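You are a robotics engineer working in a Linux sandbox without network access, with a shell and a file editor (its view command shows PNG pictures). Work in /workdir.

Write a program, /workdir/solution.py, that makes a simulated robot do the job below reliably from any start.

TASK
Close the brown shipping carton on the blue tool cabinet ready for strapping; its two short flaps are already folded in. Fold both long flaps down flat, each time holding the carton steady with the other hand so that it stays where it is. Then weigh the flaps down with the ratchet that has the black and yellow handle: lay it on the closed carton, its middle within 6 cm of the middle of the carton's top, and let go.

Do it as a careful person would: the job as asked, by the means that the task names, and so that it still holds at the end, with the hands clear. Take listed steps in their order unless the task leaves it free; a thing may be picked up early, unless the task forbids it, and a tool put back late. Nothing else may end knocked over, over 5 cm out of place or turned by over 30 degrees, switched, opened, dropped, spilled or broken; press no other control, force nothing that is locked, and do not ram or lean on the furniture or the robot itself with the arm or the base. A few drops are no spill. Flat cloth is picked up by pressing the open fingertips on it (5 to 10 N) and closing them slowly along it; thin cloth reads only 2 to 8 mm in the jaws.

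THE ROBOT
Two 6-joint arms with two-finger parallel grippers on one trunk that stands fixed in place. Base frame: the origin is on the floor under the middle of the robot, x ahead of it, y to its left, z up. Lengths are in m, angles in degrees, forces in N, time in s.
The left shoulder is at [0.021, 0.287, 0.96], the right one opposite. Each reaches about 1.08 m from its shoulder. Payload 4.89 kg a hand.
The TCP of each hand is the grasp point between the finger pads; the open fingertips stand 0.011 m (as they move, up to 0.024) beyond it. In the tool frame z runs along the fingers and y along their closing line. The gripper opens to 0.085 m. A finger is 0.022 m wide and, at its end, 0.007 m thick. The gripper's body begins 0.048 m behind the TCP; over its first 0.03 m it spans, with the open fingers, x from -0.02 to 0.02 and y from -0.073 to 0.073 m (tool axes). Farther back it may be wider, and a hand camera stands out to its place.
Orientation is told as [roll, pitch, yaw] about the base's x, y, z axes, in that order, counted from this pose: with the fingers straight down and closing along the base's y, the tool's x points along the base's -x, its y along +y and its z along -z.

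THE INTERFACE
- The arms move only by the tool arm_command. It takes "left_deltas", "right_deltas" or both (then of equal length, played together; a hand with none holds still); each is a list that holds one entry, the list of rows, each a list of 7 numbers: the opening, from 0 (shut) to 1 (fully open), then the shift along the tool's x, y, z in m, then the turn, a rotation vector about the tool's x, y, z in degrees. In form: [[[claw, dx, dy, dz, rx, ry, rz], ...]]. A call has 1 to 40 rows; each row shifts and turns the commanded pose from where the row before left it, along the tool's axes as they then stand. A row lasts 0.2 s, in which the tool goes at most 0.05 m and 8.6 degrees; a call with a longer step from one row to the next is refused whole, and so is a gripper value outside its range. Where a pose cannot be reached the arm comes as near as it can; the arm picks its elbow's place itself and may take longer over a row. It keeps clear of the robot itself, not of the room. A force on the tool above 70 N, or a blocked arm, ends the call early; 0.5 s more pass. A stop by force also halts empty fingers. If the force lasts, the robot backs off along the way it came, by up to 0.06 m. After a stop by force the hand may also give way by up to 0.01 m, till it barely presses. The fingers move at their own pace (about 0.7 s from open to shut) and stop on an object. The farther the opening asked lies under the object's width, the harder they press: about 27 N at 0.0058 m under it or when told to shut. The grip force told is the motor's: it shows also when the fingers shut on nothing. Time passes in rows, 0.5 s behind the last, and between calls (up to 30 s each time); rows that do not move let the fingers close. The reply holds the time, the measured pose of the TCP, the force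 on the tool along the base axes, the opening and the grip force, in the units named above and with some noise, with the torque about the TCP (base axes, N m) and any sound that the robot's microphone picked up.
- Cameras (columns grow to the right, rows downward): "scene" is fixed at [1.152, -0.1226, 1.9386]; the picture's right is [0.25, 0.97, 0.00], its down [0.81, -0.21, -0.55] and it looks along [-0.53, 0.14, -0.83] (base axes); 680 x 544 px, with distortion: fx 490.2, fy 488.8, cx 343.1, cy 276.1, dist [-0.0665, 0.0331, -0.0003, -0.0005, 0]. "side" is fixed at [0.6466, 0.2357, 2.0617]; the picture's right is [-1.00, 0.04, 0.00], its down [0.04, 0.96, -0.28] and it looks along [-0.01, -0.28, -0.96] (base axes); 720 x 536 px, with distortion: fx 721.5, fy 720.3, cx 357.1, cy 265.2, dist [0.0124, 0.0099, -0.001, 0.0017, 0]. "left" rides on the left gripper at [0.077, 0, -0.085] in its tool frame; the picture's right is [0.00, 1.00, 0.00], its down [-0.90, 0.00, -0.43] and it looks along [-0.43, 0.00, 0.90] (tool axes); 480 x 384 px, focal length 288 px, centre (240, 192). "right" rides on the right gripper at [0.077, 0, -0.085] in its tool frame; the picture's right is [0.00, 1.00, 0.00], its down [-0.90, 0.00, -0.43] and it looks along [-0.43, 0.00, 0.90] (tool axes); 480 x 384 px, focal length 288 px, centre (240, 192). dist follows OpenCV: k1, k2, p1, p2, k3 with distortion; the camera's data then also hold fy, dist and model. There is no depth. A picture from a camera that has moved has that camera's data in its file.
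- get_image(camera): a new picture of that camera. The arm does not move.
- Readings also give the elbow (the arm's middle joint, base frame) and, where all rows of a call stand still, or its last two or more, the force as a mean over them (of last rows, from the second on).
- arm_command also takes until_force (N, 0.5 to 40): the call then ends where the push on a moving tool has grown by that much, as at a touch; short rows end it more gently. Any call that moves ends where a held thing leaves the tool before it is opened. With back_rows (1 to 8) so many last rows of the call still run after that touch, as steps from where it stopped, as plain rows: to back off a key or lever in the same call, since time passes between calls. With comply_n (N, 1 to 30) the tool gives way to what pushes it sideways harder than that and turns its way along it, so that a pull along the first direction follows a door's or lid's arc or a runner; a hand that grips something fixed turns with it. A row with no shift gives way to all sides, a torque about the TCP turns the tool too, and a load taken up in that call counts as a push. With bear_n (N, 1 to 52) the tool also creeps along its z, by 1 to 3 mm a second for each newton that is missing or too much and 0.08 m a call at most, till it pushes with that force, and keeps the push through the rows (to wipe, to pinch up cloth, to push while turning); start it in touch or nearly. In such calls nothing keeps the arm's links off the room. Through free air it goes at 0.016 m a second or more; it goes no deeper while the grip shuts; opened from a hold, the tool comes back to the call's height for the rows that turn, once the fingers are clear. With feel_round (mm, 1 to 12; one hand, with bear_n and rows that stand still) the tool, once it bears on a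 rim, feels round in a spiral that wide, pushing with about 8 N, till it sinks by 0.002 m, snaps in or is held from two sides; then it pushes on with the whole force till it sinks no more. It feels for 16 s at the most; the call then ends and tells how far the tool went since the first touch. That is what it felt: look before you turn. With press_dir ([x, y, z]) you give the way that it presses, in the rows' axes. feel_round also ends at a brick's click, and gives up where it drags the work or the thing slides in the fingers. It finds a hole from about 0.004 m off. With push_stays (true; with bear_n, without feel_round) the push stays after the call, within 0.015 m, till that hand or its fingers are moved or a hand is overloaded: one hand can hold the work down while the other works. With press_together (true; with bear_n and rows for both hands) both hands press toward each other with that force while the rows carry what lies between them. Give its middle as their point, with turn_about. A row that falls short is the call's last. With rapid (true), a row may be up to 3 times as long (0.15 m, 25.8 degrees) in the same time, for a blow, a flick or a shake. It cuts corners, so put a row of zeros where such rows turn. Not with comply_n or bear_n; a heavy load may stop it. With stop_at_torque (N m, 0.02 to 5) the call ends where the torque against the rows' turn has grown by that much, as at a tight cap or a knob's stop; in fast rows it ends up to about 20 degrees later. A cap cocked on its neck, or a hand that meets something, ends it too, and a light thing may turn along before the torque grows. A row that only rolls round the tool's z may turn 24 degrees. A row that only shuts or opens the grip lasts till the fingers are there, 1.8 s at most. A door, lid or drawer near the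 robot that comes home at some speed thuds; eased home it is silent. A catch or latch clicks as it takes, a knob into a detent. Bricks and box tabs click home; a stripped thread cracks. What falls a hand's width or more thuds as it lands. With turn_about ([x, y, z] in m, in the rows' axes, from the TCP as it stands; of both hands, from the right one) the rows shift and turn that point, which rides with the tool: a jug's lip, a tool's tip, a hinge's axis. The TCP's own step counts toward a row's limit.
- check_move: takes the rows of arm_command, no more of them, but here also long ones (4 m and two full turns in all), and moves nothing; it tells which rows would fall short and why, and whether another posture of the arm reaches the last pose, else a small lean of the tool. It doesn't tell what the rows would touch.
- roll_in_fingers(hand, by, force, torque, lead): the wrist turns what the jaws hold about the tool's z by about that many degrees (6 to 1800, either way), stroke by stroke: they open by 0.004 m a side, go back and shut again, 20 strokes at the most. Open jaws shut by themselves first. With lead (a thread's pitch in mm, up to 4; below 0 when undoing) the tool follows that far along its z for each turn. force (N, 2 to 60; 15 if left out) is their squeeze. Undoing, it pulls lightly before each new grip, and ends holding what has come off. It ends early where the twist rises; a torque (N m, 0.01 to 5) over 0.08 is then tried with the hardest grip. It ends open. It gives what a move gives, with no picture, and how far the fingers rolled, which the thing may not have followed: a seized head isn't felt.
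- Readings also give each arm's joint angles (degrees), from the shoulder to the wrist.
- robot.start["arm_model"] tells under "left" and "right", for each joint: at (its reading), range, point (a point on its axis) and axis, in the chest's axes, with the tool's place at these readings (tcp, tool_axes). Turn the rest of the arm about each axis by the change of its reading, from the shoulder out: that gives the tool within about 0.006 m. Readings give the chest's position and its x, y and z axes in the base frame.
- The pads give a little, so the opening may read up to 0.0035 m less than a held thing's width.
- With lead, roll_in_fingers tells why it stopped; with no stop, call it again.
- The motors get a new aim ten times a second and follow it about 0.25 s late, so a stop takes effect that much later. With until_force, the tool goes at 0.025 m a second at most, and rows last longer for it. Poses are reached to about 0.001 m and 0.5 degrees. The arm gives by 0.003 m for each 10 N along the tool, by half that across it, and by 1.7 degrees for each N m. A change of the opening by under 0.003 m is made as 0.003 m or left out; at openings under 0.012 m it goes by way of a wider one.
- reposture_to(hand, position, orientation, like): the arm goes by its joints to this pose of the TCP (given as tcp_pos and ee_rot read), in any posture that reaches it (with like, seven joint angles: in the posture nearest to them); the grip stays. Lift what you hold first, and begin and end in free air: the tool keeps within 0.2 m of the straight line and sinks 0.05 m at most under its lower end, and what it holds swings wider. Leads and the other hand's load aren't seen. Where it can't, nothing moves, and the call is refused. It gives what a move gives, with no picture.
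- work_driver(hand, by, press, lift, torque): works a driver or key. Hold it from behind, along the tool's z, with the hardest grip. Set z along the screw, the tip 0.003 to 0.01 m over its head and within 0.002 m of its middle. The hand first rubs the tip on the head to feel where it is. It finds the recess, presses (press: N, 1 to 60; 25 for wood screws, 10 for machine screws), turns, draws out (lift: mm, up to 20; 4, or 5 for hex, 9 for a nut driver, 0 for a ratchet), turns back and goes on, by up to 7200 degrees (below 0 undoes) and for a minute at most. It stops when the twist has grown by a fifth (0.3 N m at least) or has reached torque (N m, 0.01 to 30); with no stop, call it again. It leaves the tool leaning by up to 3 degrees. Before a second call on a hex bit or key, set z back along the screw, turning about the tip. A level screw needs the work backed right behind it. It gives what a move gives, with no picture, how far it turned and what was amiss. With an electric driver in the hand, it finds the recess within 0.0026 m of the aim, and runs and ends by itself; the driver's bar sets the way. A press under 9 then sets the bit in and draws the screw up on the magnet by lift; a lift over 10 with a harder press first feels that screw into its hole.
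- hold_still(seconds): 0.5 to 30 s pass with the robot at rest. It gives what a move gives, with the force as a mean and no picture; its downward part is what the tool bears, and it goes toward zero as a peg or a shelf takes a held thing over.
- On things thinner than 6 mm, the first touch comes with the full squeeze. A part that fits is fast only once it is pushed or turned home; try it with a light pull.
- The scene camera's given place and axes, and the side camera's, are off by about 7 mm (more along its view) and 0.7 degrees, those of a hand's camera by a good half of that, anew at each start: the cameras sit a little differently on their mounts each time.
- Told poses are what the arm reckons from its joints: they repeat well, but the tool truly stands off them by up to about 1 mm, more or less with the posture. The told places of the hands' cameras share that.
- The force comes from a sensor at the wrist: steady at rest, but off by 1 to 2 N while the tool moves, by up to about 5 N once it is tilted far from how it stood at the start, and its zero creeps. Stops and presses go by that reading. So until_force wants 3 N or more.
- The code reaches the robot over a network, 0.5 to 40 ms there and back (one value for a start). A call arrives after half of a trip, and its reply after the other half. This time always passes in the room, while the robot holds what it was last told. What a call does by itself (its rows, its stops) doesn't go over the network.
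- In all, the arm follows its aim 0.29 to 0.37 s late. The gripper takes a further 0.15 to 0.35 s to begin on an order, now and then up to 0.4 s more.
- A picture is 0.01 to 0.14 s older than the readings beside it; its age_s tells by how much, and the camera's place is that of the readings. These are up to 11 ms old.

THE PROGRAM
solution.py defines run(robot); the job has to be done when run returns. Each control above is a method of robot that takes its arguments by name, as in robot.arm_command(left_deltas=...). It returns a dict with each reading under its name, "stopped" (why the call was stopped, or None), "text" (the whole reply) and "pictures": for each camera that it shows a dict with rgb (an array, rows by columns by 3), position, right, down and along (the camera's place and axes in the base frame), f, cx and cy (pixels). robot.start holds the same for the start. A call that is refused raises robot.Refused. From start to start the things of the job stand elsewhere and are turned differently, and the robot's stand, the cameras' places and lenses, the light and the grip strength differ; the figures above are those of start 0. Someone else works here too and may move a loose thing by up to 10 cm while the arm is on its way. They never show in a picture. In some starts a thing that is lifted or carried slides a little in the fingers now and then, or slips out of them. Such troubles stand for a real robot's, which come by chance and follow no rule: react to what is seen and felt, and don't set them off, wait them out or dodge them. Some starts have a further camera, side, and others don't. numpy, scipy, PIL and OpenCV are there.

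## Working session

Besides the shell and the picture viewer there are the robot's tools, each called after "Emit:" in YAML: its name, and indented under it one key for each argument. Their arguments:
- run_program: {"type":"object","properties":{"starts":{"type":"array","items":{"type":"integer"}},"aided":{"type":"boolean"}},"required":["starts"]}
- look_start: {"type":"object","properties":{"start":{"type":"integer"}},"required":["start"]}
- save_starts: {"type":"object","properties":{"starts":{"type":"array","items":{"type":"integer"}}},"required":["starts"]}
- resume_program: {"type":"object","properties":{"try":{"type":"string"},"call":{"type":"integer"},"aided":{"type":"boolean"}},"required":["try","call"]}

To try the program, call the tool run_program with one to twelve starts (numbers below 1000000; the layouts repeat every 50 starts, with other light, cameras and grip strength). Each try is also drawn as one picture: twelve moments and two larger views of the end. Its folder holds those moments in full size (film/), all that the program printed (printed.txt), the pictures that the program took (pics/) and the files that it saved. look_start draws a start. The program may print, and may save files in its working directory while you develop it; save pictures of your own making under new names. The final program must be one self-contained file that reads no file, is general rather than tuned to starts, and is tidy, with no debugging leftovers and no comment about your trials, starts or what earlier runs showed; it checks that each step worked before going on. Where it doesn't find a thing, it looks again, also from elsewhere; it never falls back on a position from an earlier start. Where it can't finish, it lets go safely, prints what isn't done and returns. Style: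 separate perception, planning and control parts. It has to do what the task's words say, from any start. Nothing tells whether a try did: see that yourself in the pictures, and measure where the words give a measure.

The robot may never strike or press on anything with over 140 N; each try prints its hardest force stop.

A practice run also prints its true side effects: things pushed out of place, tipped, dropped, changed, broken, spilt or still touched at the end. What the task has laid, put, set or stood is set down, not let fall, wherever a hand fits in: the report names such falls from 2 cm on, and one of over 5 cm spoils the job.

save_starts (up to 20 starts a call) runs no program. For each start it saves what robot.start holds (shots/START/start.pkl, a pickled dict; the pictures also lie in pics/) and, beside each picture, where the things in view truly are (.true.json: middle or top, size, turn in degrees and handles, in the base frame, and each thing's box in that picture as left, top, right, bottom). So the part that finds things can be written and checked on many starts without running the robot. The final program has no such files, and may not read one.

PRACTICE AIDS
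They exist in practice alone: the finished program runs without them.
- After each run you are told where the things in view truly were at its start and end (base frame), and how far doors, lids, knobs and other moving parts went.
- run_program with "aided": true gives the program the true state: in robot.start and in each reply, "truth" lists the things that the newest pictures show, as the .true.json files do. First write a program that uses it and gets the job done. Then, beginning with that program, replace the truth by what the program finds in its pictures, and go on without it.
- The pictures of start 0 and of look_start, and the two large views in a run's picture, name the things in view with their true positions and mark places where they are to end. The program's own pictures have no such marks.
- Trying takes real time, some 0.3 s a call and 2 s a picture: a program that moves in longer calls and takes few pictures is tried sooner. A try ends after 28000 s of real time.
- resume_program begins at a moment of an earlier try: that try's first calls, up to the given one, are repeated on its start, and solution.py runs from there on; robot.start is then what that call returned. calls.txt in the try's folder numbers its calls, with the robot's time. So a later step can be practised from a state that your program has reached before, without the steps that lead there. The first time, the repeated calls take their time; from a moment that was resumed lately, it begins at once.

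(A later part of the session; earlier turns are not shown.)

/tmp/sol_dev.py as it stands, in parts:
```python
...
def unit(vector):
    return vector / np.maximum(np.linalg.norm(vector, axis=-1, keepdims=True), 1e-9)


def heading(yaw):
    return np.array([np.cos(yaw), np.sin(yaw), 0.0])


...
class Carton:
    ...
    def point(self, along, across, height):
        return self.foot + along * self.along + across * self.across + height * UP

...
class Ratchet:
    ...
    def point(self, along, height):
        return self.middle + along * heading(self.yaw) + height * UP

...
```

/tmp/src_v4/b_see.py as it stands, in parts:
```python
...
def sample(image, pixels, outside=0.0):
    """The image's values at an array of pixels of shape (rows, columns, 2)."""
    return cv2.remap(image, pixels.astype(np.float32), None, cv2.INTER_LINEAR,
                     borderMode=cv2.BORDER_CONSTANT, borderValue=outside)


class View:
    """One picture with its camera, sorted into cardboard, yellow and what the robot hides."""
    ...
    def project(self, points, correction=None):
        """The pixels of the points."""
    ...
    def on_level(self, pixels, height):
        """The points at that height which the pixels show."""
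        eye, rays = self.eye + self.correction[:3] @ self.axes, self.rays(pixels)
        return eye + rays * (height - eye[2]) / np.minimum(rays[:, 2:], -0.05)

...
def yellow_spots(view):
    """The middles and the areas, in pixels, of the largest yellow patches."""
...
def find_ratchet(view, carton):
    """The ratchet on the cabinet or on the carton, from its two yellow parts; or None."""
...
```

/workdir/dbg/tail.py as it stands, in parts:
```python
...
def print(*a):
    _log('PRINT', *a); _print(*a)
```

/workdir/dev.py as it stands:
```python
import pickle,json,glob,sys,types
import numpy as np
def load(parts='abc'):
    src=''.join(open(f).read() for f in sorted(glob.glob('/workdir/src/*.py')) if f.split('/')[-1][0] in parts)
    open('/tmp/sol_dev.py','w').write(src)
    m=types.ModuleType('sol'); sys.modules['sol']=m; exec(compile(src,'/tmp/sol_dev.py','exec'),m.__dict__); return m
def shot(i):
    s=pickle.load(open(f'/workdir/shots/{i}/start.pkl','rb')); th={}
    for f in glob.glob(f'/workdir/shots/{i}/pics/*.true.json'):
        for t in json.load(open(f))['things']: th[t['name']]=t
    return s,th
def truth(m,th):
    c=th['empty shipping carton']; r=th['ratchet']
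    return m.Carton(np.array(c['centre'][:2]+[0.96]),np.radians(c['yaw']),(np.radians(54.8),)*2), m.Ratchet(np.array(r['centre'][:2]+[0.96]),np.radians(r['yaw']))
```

Emit:
run_program:
  starts: [72,2,2027]

```text
start 72: the program ran to its end; ended at 195 s after 102 calls; force stops 0; side effects: none; picture: runs/030_start72/film.png
truly, at the start (base frame, m): empty shipping carton middle [0.598, -0.272, 1.051], turned 17.0 degrees; empty shipping carton front flap middle [0.621, -0.348, 1.192], turned to -35.2 degrees (shut -90.0, open 60.0); empty shipping carton back flap middle [0.575, -0.195, 1.192], turned to -35.3 degrees (shut -90.0, open 60.0); ratchet middle [0.587, -0.003, 0.976], turned -63.0 degrees; empty shipping carton left flap middle [0.496, -0.302, 1.142], turned to -90.0 degrees (shut -90.0, open 60.0); aluminium block middle [0.54, -0.289, 1.016], turned -73.0 degrees; empty shipping carton right flap middle [0.699, -0.241, 1.142], turned to -90.0 degrees (shut -90.0, open 60.0); aluminium block middle [0.655, -0.254, 1.016], turned -73.0 degrees
truly, at the end (base frame, m): empty shipping carton middle [0.6, -0.273, 1.051], turned 17.0 degrees; empty shipping carton front flap middle [0.616, -0.327, 1.147], turned to -90.0 degrees (shut -90.0, open 60.0); empty shipping carton back flap middle [0.583, -0.219, 1.147], turned to -90.0 degrees (shut -90.0, open 60.0); ratchet middle [0.6, -0.268, 1.165], turned -74.0 degrees; empty shipping carton left flap middle [0.498, -0.304, 1.142], turned to -90.0 degrees (shut -90.0, open 60.0); empty shipping carton right flap middle [0.701, -0.242, 1.142], turned to -90.0 degrees (shut -90.0, open 60.0); aluminium block middle [0.542, -0.29, 1.016], turned -73.0 degrees
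truly, parts that move: empty shipping carton front flap turns from -90 (shut) to 60 (open) degrees: -35.2 at the start, -90 to -35.2 on the way, -90 at the end; empty shipping carton back flap turns from -90 (shut) to 60 (open) degrees: -35.3 at the start, -90 to -35.3 on the way, -90 at the end; empty shipping carton left flap turns from -90 (shut) to 60 (open) degrees: -90 at the start, -90 to -90 on the way, -90 at the end; empty shipping carton right flap turns from -90 (shut) to 60 (open) degrees: -90 at the start, -90 to -90 on the way, -90 at the end; top tool cabinet drawer slides from 0 (shut) to 375 (open) mm: 0 at the start, 0 to 0 on the way, 0 at the end
Done: the carton is closed and the ratchet lies on it.

start 2: the program ran to its end; ended at 224 s after 119 calls; force stops 0; side effects: none; picture: runs/030_start2/film.png
truly, at the start (base frame, m): empty shipping carton middle [0.711, -0.199, 1.051], turned -180.0 degrees; empty shipping carton front flap middle [0.71, -0.119, 1.192], turned to -35.2 degrees (shut -90.0, open 60.0); empty shipping carton back flap middle [0.712, -0.279, 1.192], turned to -35.2 degrees (shut -90.0, open 60.0); ratchet middle [0.603, 0.223, 0.976], turned 27.0 degrees; empty shipping carton right flap middle [0.605, -0.2, 1.142], turned to -90.0 degrees (shut -90.0, open 60.0); aluminium block middle [0.651, -0.2, 1.016], turned 91.0 degrees
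truly, at the end (base frame, m): empty shipping carton middle [0.713, -0.198, 1.051], turned -180.0 degrees; empty shipping carton front flap middle [0.712, -0.141, 1.147], turned to -90.0 degrees (shut -90.0, open 60.0); empty shipping carton back flap middle [0.713, -0.254, 1.147], turned to -90.0 degrees (shut -90.0, open 60.0); ratchet middle [0.715, -0.203, 1.165], turned 90.0 degrees; empty shipping carton right flap middle [0.607, -0.198, 1.142], turned to -90.0 degrees (shut -90.0, open 60.0)
truly, parts that move: empty shipping carton front flap turns from -90 (shut) to 60 (open) degrees: -35.2 at the start, -90 to -35.2 on the way, -90 at the end; empty shipping carton back flap turns from -90 (shut) to 60 (open) degrees: -35.2 at the start, -90 to -35.2 on the way, -90 at the end; empty shipping carton right flap turns from -90 (shut) to 60 (open) degrees: -90 at the start, -90 to -90 on the way, -90 at the end; empty shipping carton left flap turns from -90 (shut) to 60 (open) degrees: -90 at the start, -90 to -90 on the way, -90 at the end; top tool cabinet drawer slides from 0 (shut) to 375 (open) mm: 0 at the start, 0 to 0 on the way, 0 at the end; second tool cabinet drawer slides from 0 (shut) to 375 (open) mm: 0 at the start, 0 to 0 on the way, 0 at the end; spray bottle trigger turns from 0 (shut) to 20 (open) degrees: -0 at the start, -0 to -0 on the way, -0 at the end
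Setback: the ratchet slipped out of the fingers.
Done: the carton is closed and the ratchet lies on it.

start 2027: the program ran to its end; ended at 219 s after 123 calls; force stops 0; side effects: none; picture: runs/030_start2027/film.png
truly, at the start (base frame, m): empty shipping carton middle [0.848, 0.058, 1.051], turned -166.0 degrees; empty shipping carton front flap middle [0.828, 0.136, 1.192], turned to -35.2 degrees (shut -90.0, open 60.0); empty shipping carton back flap middle [0.868, -0.02, 1.192], turned to -35.2 degrees (shut -90.0, open 60.0); ratchet middle [0.884, -0.152, 0.976], turned 176.0 degrees
truly, at the end (base frame, m): empty shipping carton middle [0.85, 0.057, 1.051], turned -166.0 degrees; empty shipping carton front flap middle [0.836, 0.112, 1.147], turned to -90.0 degrees (shut -90.0, open 60.0); empty shipping carton back flap middle [0.864, 0.002, 1.147], turned to -90.0 degrees (shut -90.0, open 60.0); ratchet middle [0.842, 0.043, 1.165], turned 163.0 degrees
truly, parts that move: empty shipping carton front flap turns from -90 (shut) to 60 (open) degrees: -35.2 at the start, -90 to -35.2 on the way, -90 at the end; empty shipping carton back flap turns from -90 (shut) to 60 (open) degrees: -35.2 at the start, -90 to -35.2 on the way, -90 at the end; empty shipping carton right flap turns from -90 (shut) to 60 (open) degrees: -90 at the start, -90 to -90 on the way, -90 at the end; top tool cabinet drawer slides from 0 (shut) to 375 (open) mm: 0 at the start, 0 to 0 on the way, 0 at the end; empty shipping carton left flap turns from -90 (shut) to 60 (open) degrees: -90 at the start, -90 to -90 on the way, -90 at the end; second tool cabinet drawer slides from 0 (shut) to 375 (open) mm: 0 at the start, 0 to 0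 on the way, 0 at the end; third tool cabinet drawer slides from 0 (shut) to 375 (open) mm: 0 at the start, 0 to 0 on the way, 0 at the end
Setback: the ratchet slipped out of the fingers.
Done: the carton is closed and the ratchet lies on it.
```

View /workdir/runs/030_start2027/film.png

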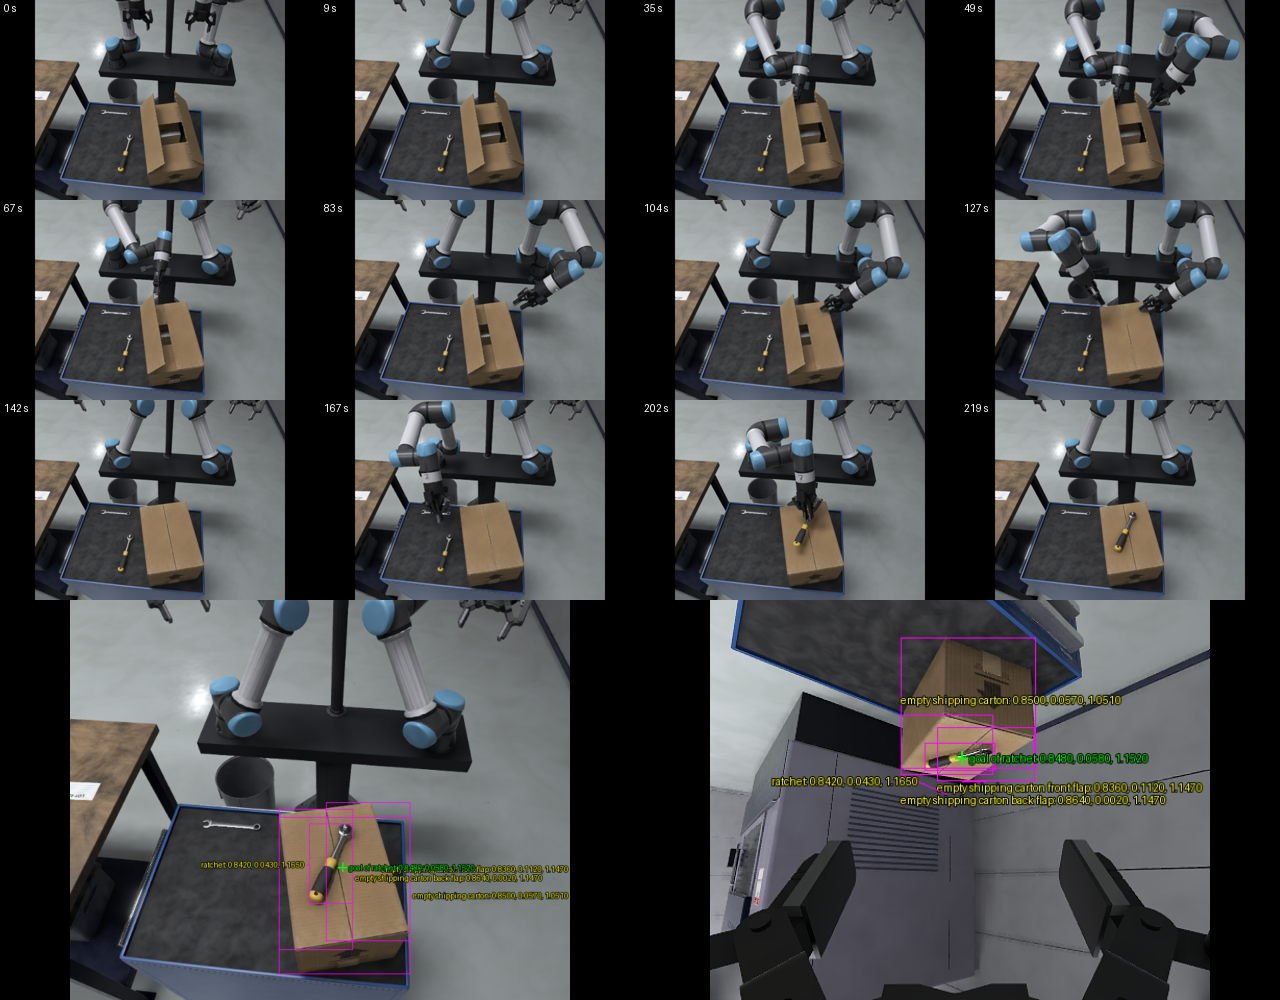

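```bash
cd /workdir; grep "held thing left" runs/*/log.txt | grep " play " | grep -v " w 0.0" | sed 's/:.*play/ play/; s/\[.*\] w/w/; s/F \[.*stopped/stopped/' | cut -c1-90 | tail -22
```

```text
runs/011_start0/log.txt play right 5  w 50.0 stopped in row 3 (right hand): the held thing
runs/011_start0/log.txt play left 4  w 51.9 stopped in row 4 (left hand): the held thing l
runs/011_start0/log.txt play left 5  w 50.8 stopped in row 3 (left hand): the held thing l
runs/011_start10/log.txt play right 5  w 51.2 stopped in row 3 (right hand): the held thin
runs/011_start10/log.txt play left 5  w 51.2 stopped in row 3 (left hand): the held thing 
runs/011_start8/log.txt play right 5  w 51.1 stopped in row 3 (right hand): the held thing
runs/011_start8/log.txt play left 5  w 51.1 stopped in row 3 (left hand): the held thing l
runs/012_start9/log.txt play left 4  w 61.1 stopped in row 4 (left hand): the held thing l
runs/015_start18/log.txt play left 4  w 49.5 stopped in row 4 (left hand): the held thing 
runs/015_start20/log.txt play left 4  w 60.8 stopped in row 4 (left hand): the held thing 
runs/015_start34/log.txt play left 4  w 52.4 stopped in row 4 (left hand): the held thing 
runs/015_start34/log.txt play left 10 w 52.0 stopped in row 6 (left hand): the held thing 
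runs/020_start21/log.txt play left 4  w 50.5 stopped in row 2 (left hand): the held thing 
runs/027_start28/log.txt play left 4  w 52.4 stopped in row 4 (left hand): the held thing 
runs/027_start29/log.txt play left 4  w 54.1 stopped in row 4 (left hand): the held thing 
runs/027_start31/log.txt play left 4  w 51.7 stopped in row 4 (left hand): the held thing 
runs/027_start31/log.txt play left 4  w 51.7 stopped in row 4 (left hand): the held thing 
runs/027_start32/log.txt play left 4  w 52.8 stopped in row 4 (left hand): the held thing 
runs/027_start32/log.txt play right 4  w 52.0 stopped in row 4 (right hand): the held thin
runs/027_start37/log.txt play left 4  w 56.3 stopped in row 4 (left hand): the held thing 
runs/027_start38/log.txt play right 4  w 52.1 stopped in row 4 (right hand): the held thin
runs/027_start38/log.txt play left 4  w 47.6 stopped in row 4 (left hand): the held thing 
```

Emit:
run_program:
  starts: [40,41,42,43,44,45,46,47,48,49]

```text
start 40: the program ran to its end; ended at 191 s after 102 calls; force stops 0; side effects: none; picture: runs/031_start40/film.png
truly, at the start (base frame, m): empty shipping carton middle [0.585, -0.198, 1.051], turned 174.0 degrees; empty shipping carton front flap middle [0.594, -0.118, 1.192], turned to -35.2 degrees (shut -90.0, open 60.0); empty shipping carton back flap middle [0.576, -0.277, 1.192], turned to -35.2 degrees (shut -90.0, open 60.0); ratchet middle [0.522, 0.043, 0.976], turned 23.0 degrees; empty shipping carton right flap middle [0.48, -0.186, 1.142], turned to -90.0 degrees (shut -90.0, open 60.0); aluminium block middle [0.525, -0.191, 1.016], turned 84.0 degrees; empty shipping carton left flap middle [0.69, -0.209, 1.142], turned to -90.0 degrees (shut -90.0, open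 60.0)
truly, at the end (base frame, m): empty shipping carton middle [0.588, -0.198, 1.051], turned 174.0 degrees; empty shipping carton front flap middle [0.594, -0.142, 1.147], turned to -90.0 degrees (shut -90.0, open 60.0); empty shipping carton back flap middle [0.581, -0.254, 1.147], turned to -90.0 degrees (shut -90.0, open 60.0); ratchet middle [0.587, -0.193, 1.165], turned 84.0 degrees; empty shipping carton right flap middle [0.482, -0.186, 1.142], turned to -90.0 degrees (shut -90.0, open 60.0); empty shipping carton left flap middle [0.693, -0.21, 1.142], turned to -90.0 degrees (shut -90.0, open 60.0)
truly, parts that move: empty shipping carton front flap turns from -90 (shut) to 60 (open) degrees: -35.2 at the start, -90 to -35.2 on the way, -90 at the end; empty shipping carton back flap turns from -90 (shut) to 60 (open) degrees: -35.2 at the start, -90 to -35.2 on the way, -90 at the end; empty shipping carton right flap turns from -90 (shut) to 60 (open) degrees: -90 at the start, -90 to -90 on the way, -90 at the end; empty shipping carton left flap turns from -90 (shut) to 60 (open) degrees: -90 at the start, -90 to -90 on the way, -90 at the end; top tool cabinet drawer slides from 0 (shut) to 375 (open) mm: 0 at the start, 0 to 0 on the way, 0 at the end
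Done: the carton is closed and the ratchet lies on it.

start 41: the program ran to its end; ended at 245 s after 136 calls; force stops 0; side effects: none; picture: runs/031_start41/film.png
truly, at the start (base frame, m): empty shipping carton middle [0.643, -0.168, 1.051], turned -13.0 degrees; empty shipping carton front flap middle [0.625, -0.246, 1.192], turned to -35.3 degrees (shut -90.0, open 60.0); empty shipping carton back flap middle [0.661, -0.09, 1.192], turned to -35.2 degrees (shut -90.0, open 60.0); ratchet middle [0.715, 0.102, 0.976], turned 69.0 degrees; empty shipping carton left flap middle [0.54, -0.144, 1.142], turned to -90.0 degrees (shut -90.0, open 60.0); aluminium block middle [0.585, -0.154, 1.016], turned -103.0 degrees
truly, at the end (base frame, m): empty shipping carton middle [0.646, -0.169, 1.051], turned -13.0 degrees; empty shipping carton front flap middle [0.634, -0.224, 1.147], turned to -90.0 degrees (shut -90.0, open 60.0); empty shipping carton back flap middle [0.659, -0.114, 1.147], turned to -90.0 degrees (shut -90.0, open 60.0); ratchet middle [0.645, -0.171, 1.165], turned 77.0 degrees; empty shipping carton left flap middle [0.543, -0.145, 1.142], turned to -90.0 degrees (shut -90.0, open 60.0)
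truly, parts that move: empty shipping carton front flap turns from -90 (shut) to 60 (open) degrees: -35.3 at the start, -90 to -35.3 on the way, -90 at the end; empty shipping carton back flap turns from -90 (shut) to 60 (open) degrees: -35.2 at the start, -90 to -35.2 on the way, -90 at the end; empty shipping carton left flap turns from -90 (shut) to 60 (open) degrees: -90 at the start, -90 to -90 on the way, -90 at the end; empty shipping carton right flap turns from -90 (shut) to 60 (open) degrees: -90 at the start, -90 to -90 on the way, -90 at the end; top tool cabinet drawer slides from 0 (shut) to 375 (open) mm: 0 at the start, 0 to 0 on the way, 0 at the end; second tool cabinet drawer slides from 0 (shut) to 375 (open) mm: 0 at the start, 0 to 0 on the way, 0 at the end; third tool cabinet drawer slides from 0 (shut) to 375 (open) mm: 0 at the start, 0 to 0 on the way, 0 at the end; fourth tool cabinet drawer slides from 0 (shut) to 375 (open) mm: 0 at the start, 0 to 0 on the way, 0 at the end
Setback: the ratchet slipped out of the fingers.
Setback: the ratchet slipped out of the fingers.
Done: the carton is closed and the ratchet lies on it.

start 42: the program ran to its end; ended at 191 s after 102 calls; force stops 0; side effects: none; picture: runs/031_start42/film.png
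truly, at the start (base frame, m): empty shipping carton middle [0.672, -0.174, 1.051], turned 1.0 degrees; empty shipping carton front flap middle [0.673, -0.254, 1.192], turned to -35.2 degrees (shut -90.0, open 60.0); empty shipping carton back flap middle [0.671, -0.094, 1.192], turned to -35.2 degrees (shut -90.0, open 60.0); ratchet middle [0.616, 0.103, 0.976], turned -76.0 degrees; empty shipping carton left flap middle [0.566, -0.175, 1.142], turned to -90.0 degrees (shut -90.0, open 60.0); aluminium block middle [0.612, -0.174, 1.016], turned -89.0 degrees
truly, at the end (base frame, m): empty shipping carton middle [0.675, -0.174, 1.051], turned 0.0 degrees; empty shipping carton front flap middle [0.675, -0.23, 1.147], turned to -90.0 degrees (shut -90.0, open 60.0); empty shipping carton back flap middle [0.674, -0.117, 1.147], turned to -90.0 degrees (shut -90.0, open 60.0); ratchet middle [0.679, -0.163, 1.165], turned -89.0 degrees; empty shipping carton left flap middle [0.569, -0.175, 1.142], turned to -90.0 degrees (shut -90.0, open 60.0)
truly, parts that move: empty shipping carton front flap turns from -90 (shut) to 60 (open) degrees: -35.2 at the start, -90 to -35.2 on the way, -90 at the end; empty shipping carton back flap turns from -90 (shut) to 60 (open) degrees: -35.2 at the start, -90 to -35.2 on the way, -90 at the end; empty shipping carton left flap turns from -90 (shut) to 60 (open) degrees: -90 at the start, -90 to -90 on the way, -90 at the end; empty shipping carton right flap turns from -90 (shut) to 60 (open) degrees: -90 at the start, -90 to -90 on the way, -90 at the end; top tool cabinet drawer slides from 0 (shut) to 375 (open) mm: 0 at the start, 0 to 0 on the way, 0 at the end; second tool cabinet drawer slides from 0 (shut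) to 375 (open) mm: 0 at the start, 0 to 0 on the way, 0 at the end; third tool cabinet drawer slides from 0 (shut) to 375 (open) mm: 0 at the start, 0 to 0 on the way, 0 at the end; fourth tool cabinet drawer slides from 0 (shut) to 375 (open) mm: 0 at the start, 0 to 0 on the way, 0 at the end
Done: the carton is closed and the ratchet lies on it.

start 43: the program ran to its end; ended at 194 s after 102 calls; force stops 0; side effects: none; picture: runs/031_start43/film.png
truly, at the start (base frame, m): empty shipping carton middle [0.703, -0.15, 1.051], turned 84.0 degrees; empty shipping carton front flap middle [0.783, -0.159, 1.192], turned to -35.2 degrees (shut -90.0, open 60.0); empty shipping carton back flap middle [0.623, -0.141, 1.192], turned to -35.2 degrees (shut -90.0, open 60.0); ratchet middle [0.547, 0.156, 0.976], turned -22.0 degrees; empty shipping carton left flap middle [0.692, -0.255, 1.142], turned to -90.0 degrees (shut -90.0, open 60.0); empty shipping carton right flap middle [0.714, -0.045, 1.142], turned to -90.0 degrees (shut -90.0, open 60.0)
truly, at the end (base frame, m): empty shipping carton middle [0.704, -0.151, 1.051], turned 84.0 degrees; empty shipping carton front flap middle [0.76, -0.158, 1.147], turned to -90.0 degrees (shut -90.0, open 60.0); empty shipping carton back flap middle [0.648, -0.145, 1.147], turned to -90.0 degrees (shut -90.0, open 60.0); ratchet middle [0.705, -0.157, 1.165], turned -5.0 degrees; empty shipping carton left flap middle [0.692, -0.257, 1.142], turned to -90.0 degrees (shut -90.0, open 60.0)
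truly, parts that move: empty shipping carton front flap turns from -90 (shut) to 60 (open) degrees: -35.2 at the start, -90 to -35.2 on the way, -90 at the end; empty shipping carton back flap turns from -90 (shut) to 60 (open) degrees: -35.2 at the start, -90 to -35.2 on the way, -90 at the end; empty shipping carton left flap turns from -90 (shut) to 60 (open) degrees: -90 at the start, -90 to -90 on the way, -90 at the end; empty shipping carton right flap turns from -90 (shut) to 60 (open) degrees: -90 at the start, -90 to -90 on the way, -90 at the end; top tool cabinet drawer slides from 0 (shut) to 375 (open) mm: 0 at the start, 0 to 0 on the way, 0 at the end; second tool cabinet drawer slides from 0 (shut) to 375 (open) mm: 0 at the start, 0 to 0 on the way, 0 at the end; third tool cabinet drawer slides from 0 (shut) to 375 (open) mm: 0 at the start, 0 to 0 on the way, 0 at the end
Done: the carton is closed and the ratchet lies on it.

start 44: the program ran to its end; ended at 197 s after 103 calls; force stops 0; side effects: none; picture: runs/031_start44/film.png
truly, at the start (base frame, m): empty shipping carton middle [0.65, -0.24, 1.051], turned -180.0 degrees; empty shipping carton front flap middle [0.65, -0.16, 1.192], turned to -35.2 degrees (shut -90.0, open 60.0); empty shipping carton back flap middle [0.65, -0.32, 1.192], turned to -35.2 degrees (shut -90.0, open 60.0); ratchet middle [0.572, -0.065, 0.976], turned 15.0 degrees; empty shipping carton right flap middle [0.544, -0.24, 1.142], turned to -90.0 degrees (shut -90.0, open 60.0); aluminium block middle [0.59, -0.24, 1.016], turned 90.0 degrees
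truly, at the end (base frame, m): empty shipping carton middle [0.651, -0.239, 1.051], turned 180.0 degrees; empty shipping carton front flap middle [0.651, -0.182, 1.147], turned to -90.0 degrees (shut -90.0, open 60.0); empty shipping carton back flap middle [0.651, -0.295, 1.147], turned to -90.0 degrees (shut -90.0, open 60.0); ratchet middle [0.656, -0.237, 1.165], turned 90.0 degrees; empty shipping carton right flap middle [0.545, -0.239, 1.142], turned to -90.0 degrees (shut -90.0, open 60.0)
truly, parts that move: empty shipping carton front flap turns from -90 (shut) to 60 (open) degrees: -35.2 at the start, -90 to -35.2 on the way, -90 at the end; empty shipping carton back flap turns from -90 (shut) to 60 (open) degrees: -35.2 at the start, -90 to -35.2 on the way, -90 at the end; empty shipping carton right flap turns from -90 (shut) to 60 (open) degrees: -90 at the start, -90 to -90 on the way, -90 at the end; empty shipping carton left flap turns from -90 (shut) to 60 (open) degrees: -90 at the start, -90 to -90 on the way, -90 at the end; top tool cabinet drawer slides from 0 (shut) to 375 (open) mm: 0 at the start, 0 to 0 on the way, 0 at the end; spray bottle trigger turns from 0 (shut) to 20 (open) degrees: -0 at the start, -0 to -0 on the way, -0 at the end
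Done: the carton is closed and the ratchet lies on it.

start 45: the program ran to its end; ended at 193 s after 102 calls; force stops 0; side effects: none; picture: runs/031_start45/film.png
truly, at the start (base frame, m): empty shipping carton middle [0.6, -0.194, 1.051], turned 176.0 degrees; empty shipping carton front flap middle [0.605, -0.114, 1.192], turned to -35.2 degrees (shut -90.0, open 60.0); empty shipping carton back flap middle [0.595, -0.274, 1.192], turned to -35.2 degrees (shut -90.0, open 60.0); ratchet middle [0.507, 0.133, 0.976], turned -13.0 degrees; empty shipping carton right flap middle [0.494, -0.188, 1.142], turned to -90.0 degrees (shut -90.0, open 60.0); aluminium block middle [0.54, -0.19, 1.016], turned 87.0 degrees; empty shipping carton left flap middle [0.706, -0.2, 1.142], turned to -90.0 degrees (shut -90.0, open 60.0)
truly, at the end (base frame, m): empty shipping carton middle [0.603, -0.195, 1.051], turned 177.0 degrees; empty shipping carton front flap middle [0.606, -0.138, 1.147], turned to -90.0 degrees (shut -90.0, open 60.0); empty shipping carton back flap middle [0.599, -0.251, 1.147], turned to -90.0 degrees (shut -90.0, open 60.0); ratchet middle [0.604, -0.189, 1.165], turned -93.0 degrees; empty shipping carton right flap middle [0.497, -0.188, 1.142], turned to -90.0 degrees (shut -90.0, open 60.0)
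truly, parts that move: empty shipping carton front flap turns from -90 (shut) to 60 (open) degrees: -35.2 at the start, -90 to -35.2 on the way, -90 at the end; empty shipping carton back flap turns from -90 (shut) to 60 (open) degrees: -35.2 at the start, -90 to -35.2 on the way, -90 at the end; empty shipping carton right flap turns from -90 (shut) to 60 (open) degrees: -90 at the start, -90 to -90 on the way, -90 at the end; empty shipping carton left flap turns from -90 (shut) to 60 (open) degrees: -90 at the start, -90 to -90 on the way, -90 at the end; top tool cabinet drawer slides from 0 (shut) to 375 (open) mm: 0 at the start, 0 to 0 on the way, 0 at the end
Done: the carton is closed and the ratchet lies on it.

start 46: the program ran to its end; ended at 268 s after 143 calls; force stops 0; side effects: none; picture: runs/031_start46/film.png
truly, at the start (base frame, m): empty shipping carton middle [0.672, -0.225, 1.051], turned 0.0 degrees; empty shipping carton front flap middle [0.672, -0.305, 1.192], turned to -35.2 degrees (shut -90.0, open 60.0); empty shipping carton back flap middle [0.672, -0.145, 1.192], turned to -35.2 degrees (shut -90.0, open 60.0); ratchet middle [0.673, 0.203, 0.976], turned -143.0 degrees; empty shipping carton left flap middle [0.566, -0.225, 1.142], turned to -90.0 degrees (shut -90.0, open 60.0); aluminium block middle [0.612, -0.225, 1.016], turned -90.0 degrees; empty shipping carton right flap middle [0.778, -0.225, 1.142], turned to -90.0 degrees (shut -90.0, open 60.0)
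truly, at the end (base frame, m): empty shipping carton middle [0.674, -0.224, 1.051], turned 0.0 degrees; empty shipping carton front flap middle [0.674, -0.28, 1.147], turned to -90.0 degrees (shut -90.0, open 60.0); empty shipping carton back flap middle [0.674, -0.167, 1.147], turned to -90.0 degrees (shut -90.0, open 60.0); ratchet middle [0.671, -0.23, 1.165], turned -89.0 degrees; empty shipping carton left flap middle [0.568, -0.224, 1.142], turned to -90.0 degrees (shut -90.0, open 60.0)
truly, parts that move: empty shipping carton front flap turns from -90 (shut) to 60 (open) degrees: -35.2 at the start, -90 to -35.2 on the way, -90 at the end; empty shipping carton back flap turns from -90 (shut) to 60 (open) degrees: -35.2 at the start, -90 to -35.2 on the way, -90 at the end; empty shipping carton left flap turns from -90 (shut) to 60 (open) degrees: -90 at the start, -90 to -90 on the way, -90 at the end; empty shipping carton right flap turns from -90 (shut) to 60 (open) degrees: -90 at the start, -90 to -90 on the way, -90 at the end; top tool cabinet drawer slides from 0 (shut) to 375 (open) mm: 0 at the start, 0 to 0 on the way, 0 at the end; second tool cabinet drawer slides from 0 (shut) to 375 (open) mm: 0 at the start, 0 to 0 on the way, 0 at the end
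Setback: the ratchet is not where it seemed to be.
Setback: the ratchet slipped out of the fingers.
Setback: the ratchet slipped out of the fingers.
Done: the carton is closed and the ratchet lies on it.

start 47: the program ran to its end; ended at 195 s after 102 calls; force stops 0; side effects: none; picture: runs/031_start47/film.png
truly, at the start (base frame, m): empty shipping carton middle [0.643, -0.136, 1.051], turned 3.0 degrees; empty shipping carton front flap middle [0.647, -0.216, 1.192], turned to -35.2 degrees (shut -90.0, open 60.0); empty shipping carton back flap middle [0.639, -0.056, 1.192], turned to -35.2 degrees (shut -90.0, open 60.0); ratchet middle [0.514, 0.158, 0.976], turned -53.0 degrees; empty shipping carton left flap middle [0.537, -0.141, 1.142], turned to -90.0 degrees (shut -90.0, open 60.0); aluminium block middle [0.583, -0.139, 1.016], turned -87.0 degrees
truly, at the end (base frame, m): empty shipping carton middle [0.646, -0.136, 1.051], turned 3.0 degrees; empty shipping carton front flap middle [0.648, -0.193, 1.147], turned to -90.0 degrees (shut -90.0, open 60.0); empty shipping carton back flap middle [0.643, -0.08, 1.147], turned to -90.0 degrees (shut -90.0, open 60.0); ratchet middle [0.65, -0.139, 1.165], turned -87.0 degrees; empty shipping carton left flap middle [0.54, -0.141, 1.142], turned to -90.0 degrees (shut -90.0, open 60.0)
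truly, parts that move: empty shipping carton front flap turns from -90 (shut) to 60 (open) degrees: -35.2 at the start, -90 to -35.2 on the way, -90 at the end; empty shipping carton back flap turns from -90 (shut) to 60 (open) degrees: -35.2 at the start, -90 to -35.2 on the way, -90 at the end; empty shipping carton left flap turns from -90 (shut) to 60 (open) degrees: -90 at the start, -90 to -90 on the way, -90 at the end; empty shipping carton right flap turns from -90 (shut) to 60 (open) degrees: -90 at the start, -90 to -90 on the way, -90 at the end; top tool cabinet drawer slides from 0 (shut) to 375 (open) mm: 0 at the start, 0 to 0 on the way, 0 at the end; second tool cabinet drawer slides from 0 (shut) to 375 (open) mm: 0 at the start, 0 to 0 on the way, 0 at the end
Done: the carton is closed and the ratchet lies on it.

start 48: the program ran to its end; ended at 193 s after 102 calls; force stops 0; side effects: none; picture: runs/031_start48/film.png
truly, at the start (base frame, m): empty shipping carton middle [0.581, 0.135, 1.051], turned 7.0 degrees; empty shipping carton front flap middle [0.591, 0.056, 1.192], turned to -35.2 degrees (shut -90.0, open 60.0); empty shipping carton back flap middle [0.571, 0.214, 1.192], turned to -35.2 degrees (shut -90.0, open 60.0); ratchet middle [0.561, -0.178, 0.976], turned -113.0 degrees; empty shipping carton left flap middle [0.476, 0.121, 1.142], turned to -90.0 degrees (shut -90.0, open 60.0); aluminium block middle [0.522, 0.127, 1.016], turned -83.0 degrees; spanner middle [0.479, -0.2, 0.964], turned -90.0 degrees; empty shipping carton right flap middle [0.686, 0.149, 1.142], turned to -90.0 degrees (shut -90.0, open 60.0)
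truly, at the end (base frame, m): empty shipping carton middle [0.584, 0.135, 1.051], turned 8.0 degrees; empty shipping carton front flap middle [0.591, 0.079, 1.147], turned to -90.0 degrees (shut -90.0, open 60.0); empty shipping carton back flap middle [0.576, 0.191, 1.147], turned to -90.0 degrees (shut -90.0, open 60.0); ratchet middle [0.584, 0.133, 1.165], turned -82.0 degrees; empty shipping carton left flap middle [0.479, 0.122, 1.142], turned to -90.0 degrees (shut -90.0, open 60.0)
truly, parts that move: empty shipping carton front flap turns from -90 (shut) to 60 (open) degrees: -35.2 at the start, -90 to -35.2 on the way, -90 at the end; empty shipping carton back flap turns from -90 (shut) to 60 (open) degrees: -35.2 at the start, -90 to -35.2 on the way, -90 at the end; empty shipping carton left flap turns from -90 (shut) to 60 (open) degrees: -90 at the start, -90 to -90 on the way, -90 at the end; empty shipping carton right flap turns from -90 (shut) to 60 (open) degrees: -90 at the start, -90 to -90 on the way, -90 at the end; top tool cabinet drawer slides from 0 (shut) to 375 (open) mm: 0 at the start, 0 to 0 on the way, 0 at the end; second tool cabinet drawer slides from 0 (shut) to 375 (open) mm: 0 at the start, 0 to 0 on the way, 0 at the end; third tool cabinet drawer slides from 0 (shut) to 375 (open) mm: 0 at the start, 0 to 0 on the way, 0 at the end
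Done: the carton is closed and the ratchet lies on it.

start 49: the program ran to its end; ended at 228 s after 119 calls; force stops 0; side effects: none; picture: runs/031_start49/film.png
truly, at the start (base frame, m): empty shipping carton middle [0.63, -0.241, 1.051], turned 152.0 degrees; empty shipping carton front flap middle [0.668, -0.171, 1.192], turned to -35.2 degrees (shut -90.0, open 60.0); empty shipping carton back flap middle [0.592, -0.311, 1.192], turned to -35.2 degrees (shut -90.0, open 60.0); ratchet middle [0.527, 0.117, 0.976], turned -12.0 degrees; empty shipping carton right flap middle [0.537, -0.191, 1.142], turned to -90.0 degrees (shut -90.0, open 60.0); empty shipping carton left flap middle [0.723, -0.291, 1.142], turned to -90.0 degrees (shut -90.0, open 60.0); aluminium block middle [0.577, -0.212, 1.016], turned 62.0 degrees
truly, at the end (base frame, m): empty shipping carton middle [0.633, -0.243, 1.051], turned 152.0 degrees; empty shipping carton front flap middle [0.659, -0.193, 1.147], turned to -90.0 degrees (shut -90.0, open 60.0); empty shipping carton back flap middle [0.606, -0.292, 1.147], turned to -90.0 degrees (shut -90.0, open 60.0); ratchet middle [0.627, -0.236, 1.161], turned 63.0 degrees; empty shipping carton right flap middle [0.539, -0.192, 1.142], turned to -90.0 degrees (shut -90.0, open 60.0); empty shipping carton left flap middle [0.726, -0.293, 1.142], turned to -90.0 degrees (shut -90.0, open 60.0)
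truly, parts that move: empty shipping carton front flap turns from -90 (shut) to 60 (open) degrees: -35.2 at the start, -90 to -35.2 on the way, -90 at the end; empty shipping carton back flap turns from -90 (shut) to 60 (open) degrees: -35.2 at the start, -90 to -35.2 on the way, -90 at the end; empty shipping carton right flap turns from -90 (shut) to 60 (open) degrees: -90 at the start, -90 to -90 on the way, -90 at the end; empty shipping carton left flap turns from -90 (shut) to 60 (open) degrees: -90 at the start, -90 to -90 on the way, -90 at the end; top tool cabinet drawer slides from 0 (shut) to 375 (open) mm: 0 at the start, 0 to 0 on the way, 0 at the end; second tool cabinet drawer slides from 0 (shut) to 375 (open) mm: 0 at the start, 0 to 0 on the way, 0 at the end; third tool cabinet drawer slides from 0 (shut) to 375 (open) mm: 0 at the start, 0 to 0 on the way, 0 at the end
Setback: the ratchet slipped out of the fingers.
Done: the carton is closed and the ratchet lies on it.
```

```bash
cd /workdir; python3 - <<'E'
import glob,cv2,numpy as np
rows=[]
for r,n in [('41',7),('46',8),('49',5)]:
    f=sorted(glob.glob(f'runs/031_start{r}/pics/*_side.png'))[7:]
    print(r,[x[-12:-9] for x in f])
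    ims=[cv2.putText(cv2.resize(cv2.imread(x),(300,223)),r+':'+x[-12:-9],(5,20),0,.6,(0,255,0),2) for x in f][:6]
    while len(ims)<6: ims.append(np.zeros_like(ims[0]))
    rows.append(np.hstack(ims))
cv2.imwrite('v/final.png',np.vstack(rows))
E
for s in 41 46 49; do echo $s; sed -n '76,130p' runs/031_start$s/calls.txt | awk '{printf "%s:%s%s ",$1,$2,substr($4,1,1)}'; echo; done; ls runs/031_start46/pics/*.png | sed 's/.*\///; s/.png//' | tail -42 | tr '\n' ' '
```

```text
41 ['077', '096', '116', '136', '152', '163']
46 ['077', '096', '104', '124', '143', '159', '170']
49 ['078', '097', '117', '133', '144']
41
76:136.3g 77:136.3g 78:136.5g 79:144.3a 80:144.3g 81:147.5a 82:149.4a 83:152.0a 84:152.0g 85:154.4a 86:154.5g 87:156.5a 88:158.5a 89:160.5a 90:166.2a 91:168.7a 92:168.7g 93:168.8g 94:168.9g 95:169.0g 96:176.8a 97:176.8g 98:179.9a 99:181.9a 100:184.6a 101:184.6g 102:187.1a 103:187.1g 104:189.1a 105:190.7a 106:193.2a 107:199.1a 108:201.5a 109:201.5g 110:201.6g 111:201.7g 112:201.8g 113:208.4a 114:208.4g 115:211.0a 116:215.8a 117:218.4a 118:218.4g 119:221.1a 120:221.1g 121:223.4a 122:229.4a 123:229.5g 124:229.6g 125:229.6g 126:229.8g 127:232.8a 128:235.8a 129:237.6a 130:239.2a 
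46
76:146.2g 77:146.2g 78:146.4g 79:153.0a 80:153.0g 81:157.5a 82:157.5g 83:157.6g 84:157.6g 85:157.8g 86:163.9a 87:163.9g 88:166.5a 89:168.8a 90:171.3a 91:171.3g 92:174.1a 93:174.1g 94:176.2a 95:178.8a 96:180.5a 97:184.5a 98:187.0a 99:187.0g 100:187.1g 101:187.2g 102:187.3g 103:193.8a 104:193.8g 105:196.3a 106:200.4a 107:203.1a 108:203.1g 109:205.9a 110:205.9g 111:208.1a 112:213.3a 113:214.4a 114:217.8a 115:220.3a 116:220.3g 117:220.4g 118:220.4g 119:220.5g 120:227.3a 121:227.3g 122:230.3a 123:235.0a 124:237.7a 125:237.7g 126:240.5a 127:240.5g 128:242.7a 129:251.2a 130:251.2g 
49
76:152.4g 77:152.5g 78:152.7g 79:159.7a 80:159.7g 81:162.9a 82:165.8a 83:168.4a 84:168.4g 85:171.0a 86:171.0g 87:173.1a 88:177.0a 89:178.0a 90:181.6a 91:184.0a 92:184.1g 93:184.2g 94:184.2g 95:184.4g 96:191.3a 97:191.3g 98:194.5a 99:196.9a 100:199.4a 101:199.4g 102:202.1a 103:202.2g 104:204.3a 105:212.7a 106:212.8g 107:212.9g 108:213.0g 109:213.1g 110:216.1a 111:219.2a 112:221.2a 113:222.9a 114:226.0a 115:228.1a 116:228.1g 117:228.2g 118:228.3g 119:228.5g 
059_left 060_right 061_scene 062_side 074_left 075_right 076_scene 077_side 093_left 094_right 095_scene 096_side 098_right 101_left 102_right 103_scene 104_side 106_right 111_right 113_right 121_left 122_right 123_scene 124_side 126_right 131_right 133_right 140_left 141_right 142_scene 143_side 145_right 150_right 152_right 156_left 157_right 158_scene 159_side 167_left 168_right 169_scene 170_side 
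```

View /workdir/v/final.png

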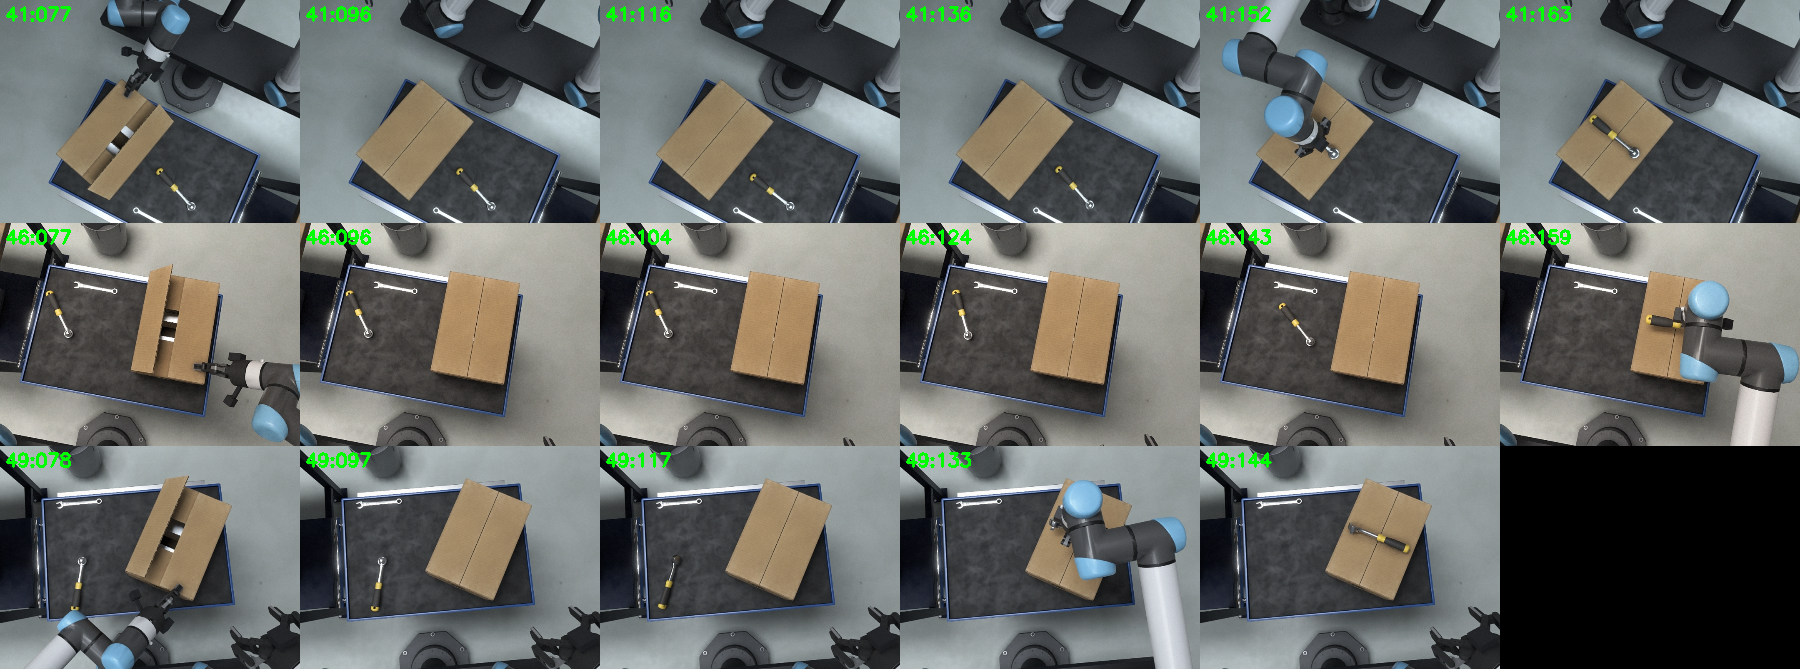

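```bash
cd /workdir; cat > t_46.py <<'E'
import dev,json,cv2,numpy as np
m=dev.load('ab'); np.set_printoptions(precision=3,suppress=True)
c=m.Carton(np.array([0.674,-0.224,0.96]),0,(0,0)); out=[]
for n in ['098_right','106_right','095_scene','096_side','094_right','093_left']:
    p=json.load(open(f'runs/031_start46/pics/{n}.json')); im=cv2.imread(f'runs/031_start46/pics/{n}.png'); p['rgb']=im[...,::-1]
    v=m.View(n[4:],p,np.array([[0,0,-5,.01]])); q=m.find_ratchet(v,c); print(n,q)
    if len(out)<2:
        mid,a=m.yellow_spots(v); sp=v.on_level(mid,0.972); sz=np.sqrt(a)*((sp-v.eye)@v.axes[2])/v.focal[0]
        print(np.c_[mid,sp[:,:2],sz][:6]); out.append(np.vstack([im,np.dstack([v.yellow*255]*3).astype(np.uint8)]))
cv2.imwrite('v/m46.png',np.hstack(out))
E
python3 t_46.py
```

```text
098_right None
[[227.912 149.419   0.681   0.215   0.025]
 [313.296 138.11    0.749   0.267   0.022]]
106_right Ratchet(middle=array([0.669, 0.208, 0.96 ]), yaw=np.float64(-2.4845136924000943))
[[463.955 238.789   0.848   0.642   0.048]
 [238.84  135.582   0.675   0.212   0.025]
 [277.321 199.123   0.744   0.266   0.021]]
095_scene Ratchet(middle=array([0.664, 0.199, 0.96 ]), yaw=np.float64(-2.477348197943713))
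096_side Ratchet(middle=array([0.669, 0.199, 0.96 ]), yaw=np.float64(-2.4826982412762586))
094_right Ratchet(middle=array([0.67 , 0.206, 0.96 ]), yaw=np.float64(-2.512529941637296))
093_left None
```

View /workdir/v/m46.png

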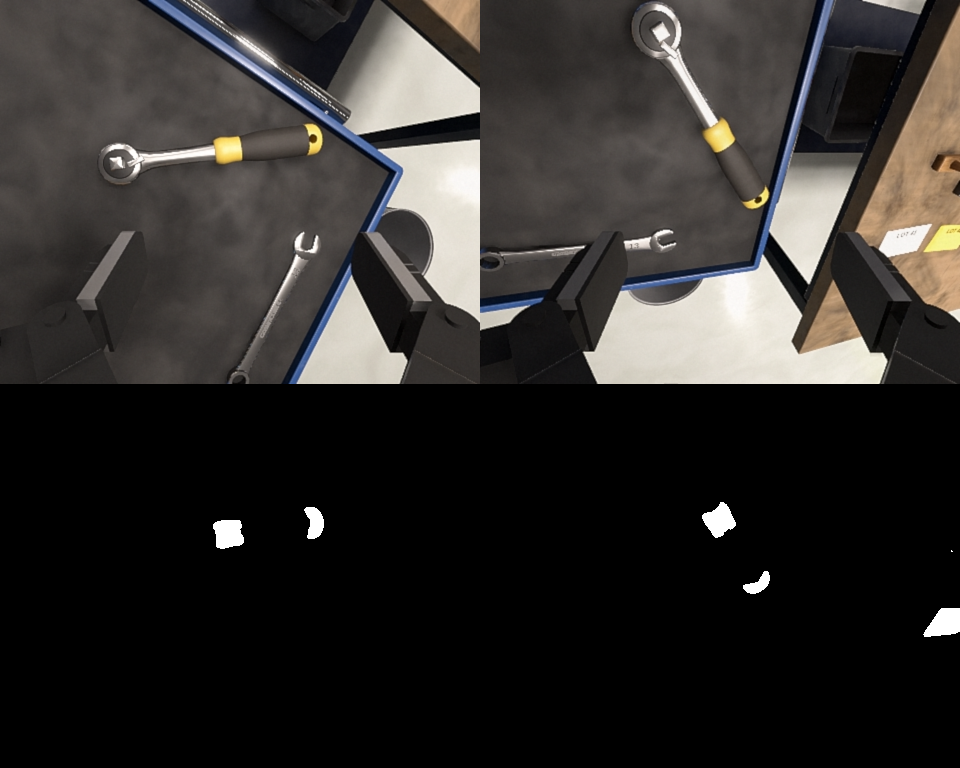

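Emit:
save_starts:
  starts: [40,41,42,43,44,45,46,47,48,49]

```text
shots/40: start.pkl, pics/000_scene.true.json, pics/000_right.true.json, pics/000_left.true.json, pics/000_side.true.json
shots/41: start.pkl, pics/000_scene.true.json, pics/000_right.true.json, pics/000_left.true.json, pics/000_side.true.json
shots/42: start.pkl, pics/000_scene.true.json, pics/000_right.true.json, pics/000_left.true.json, pics/000_side.true.json
shots/43: start.pkl, pics/000_scene.true.json, pics/000_right.true.json, pics/000_left.true.json, pics/000_side.true.json
shots/44: start.pkl, pics/000_scene.true.json, pics/000_right.true.json, pics/000_left.true.json, pics/000_side.true.json
shots/45: start.pkl, pics/000_scene.true.json, pics/000_right.true.json, pics/000_left.true.json, pics/000_side.true.json
shots/46: start.pkl, pics/000_scene.true.json, pics/000_right.true.json, pics/000_left.true.json, pics/000_side.true.json
shots/47: start.pkl, pics/000_scene.true.json, pics/000_right.true.json, pics/000_left.true.json, pics/000_side.true.json
shots/48: start.pkl, pics/000_scene.true.json, pics/000_right.true.json, pics/000_left.true.json, pics/000_side.true.json
shots/49: start.pkl, pics/000_scene.true.json, pics/000_right.true.json, pics/000_left.true.json, pics/000_side.true.json
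```

```bash
cd /workdir; cat > t_dir.py <<'E'
import dev,json,cv2,glob,pickle,sys,numpy as np
from itertools import permutations
m=dev.load('ab'); out=[]
def profiles(v,r):
    pts=np.array([[r.point(a,m.HANDLE_HEIGHT)+b*m.heading(r.yaw+np.pi/2) for b in (-0.024,-0.004,0,0.004,0.024)] for a in np.r_[np.linspace(m.COLLAR_AT+0.022,m.RATCHET_HALF-0.008,10),np.linspace(m.CAP_AT-0.09,m.CAP_AT-0.02,10)]])
    return m.sample(v.logs,v.project(pts),outside=4.0)
def do(f,c,r):
    p=json.load(open(f[:-4]+'.json')); p['rgb']=cv2.imread(f)[...,::-1]
    v=m.View(f.split('_')[-1][:-4],p,np.array([[0,0,-5,.01]])); mid,a=m.yellow_spots(v)
    if len(mid)<2: return
    sp=v.on_level(mid,0.972); sz=np.sqrt(a)*((sp-v.eye)@v.axes[2])/v.focal[0]
    i,j=[np.argmin(np.linalg.norm(sp-r.point(x,0.012),axis=1)) for x in (m.CAP_AT,m.COLLAR_AT)]
    if np.linalg.norm(sp[i]-r.point(m.CAP_AT,.012))>0.02 or np.linalg.norm(sp[j]-r.point(m.COLLAR_AT,.012))>0.02: return
    R=[]
    for cap,col in((i,j),(j,i)):
        s=sp[col]-sp[cap]; q=m.Ratchet(sp[col]-m.COLLAR_AT*m.unit(s)-0.012*m.UP,np.arctan2(s[1],s[0])); R.append(profiles(v,q))
    out.append((f,np.linalg.norm(v.eye-r.middle),sz[i],sz[j],*R))
part=int(sys.argv[1])
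for d in sorted(glob.glob('runs/0[123]*'))[part::2]:
    c,r=dev.truth(m,dev.shot(int(d.split('start')[1])%50)[1]); F=sorted(glob.glob(d+'/pics/*.png'))
    for f in F[28:44]: do(f,c,r)
for d in sorted(glob.glob('shots/*'))[part::2]:
    c,r=dev.truth(m,dev.shot(int(d[6:]))[1])
    for f in glob.glob(d+'/pics/*.png'): do(f,c,r)
pickle.dump(out,open(f'/tmp/dir{part}.pkl','wb')); print(len(out))
E
sleep 1; ls shots | wc -l
```

```text
130
```

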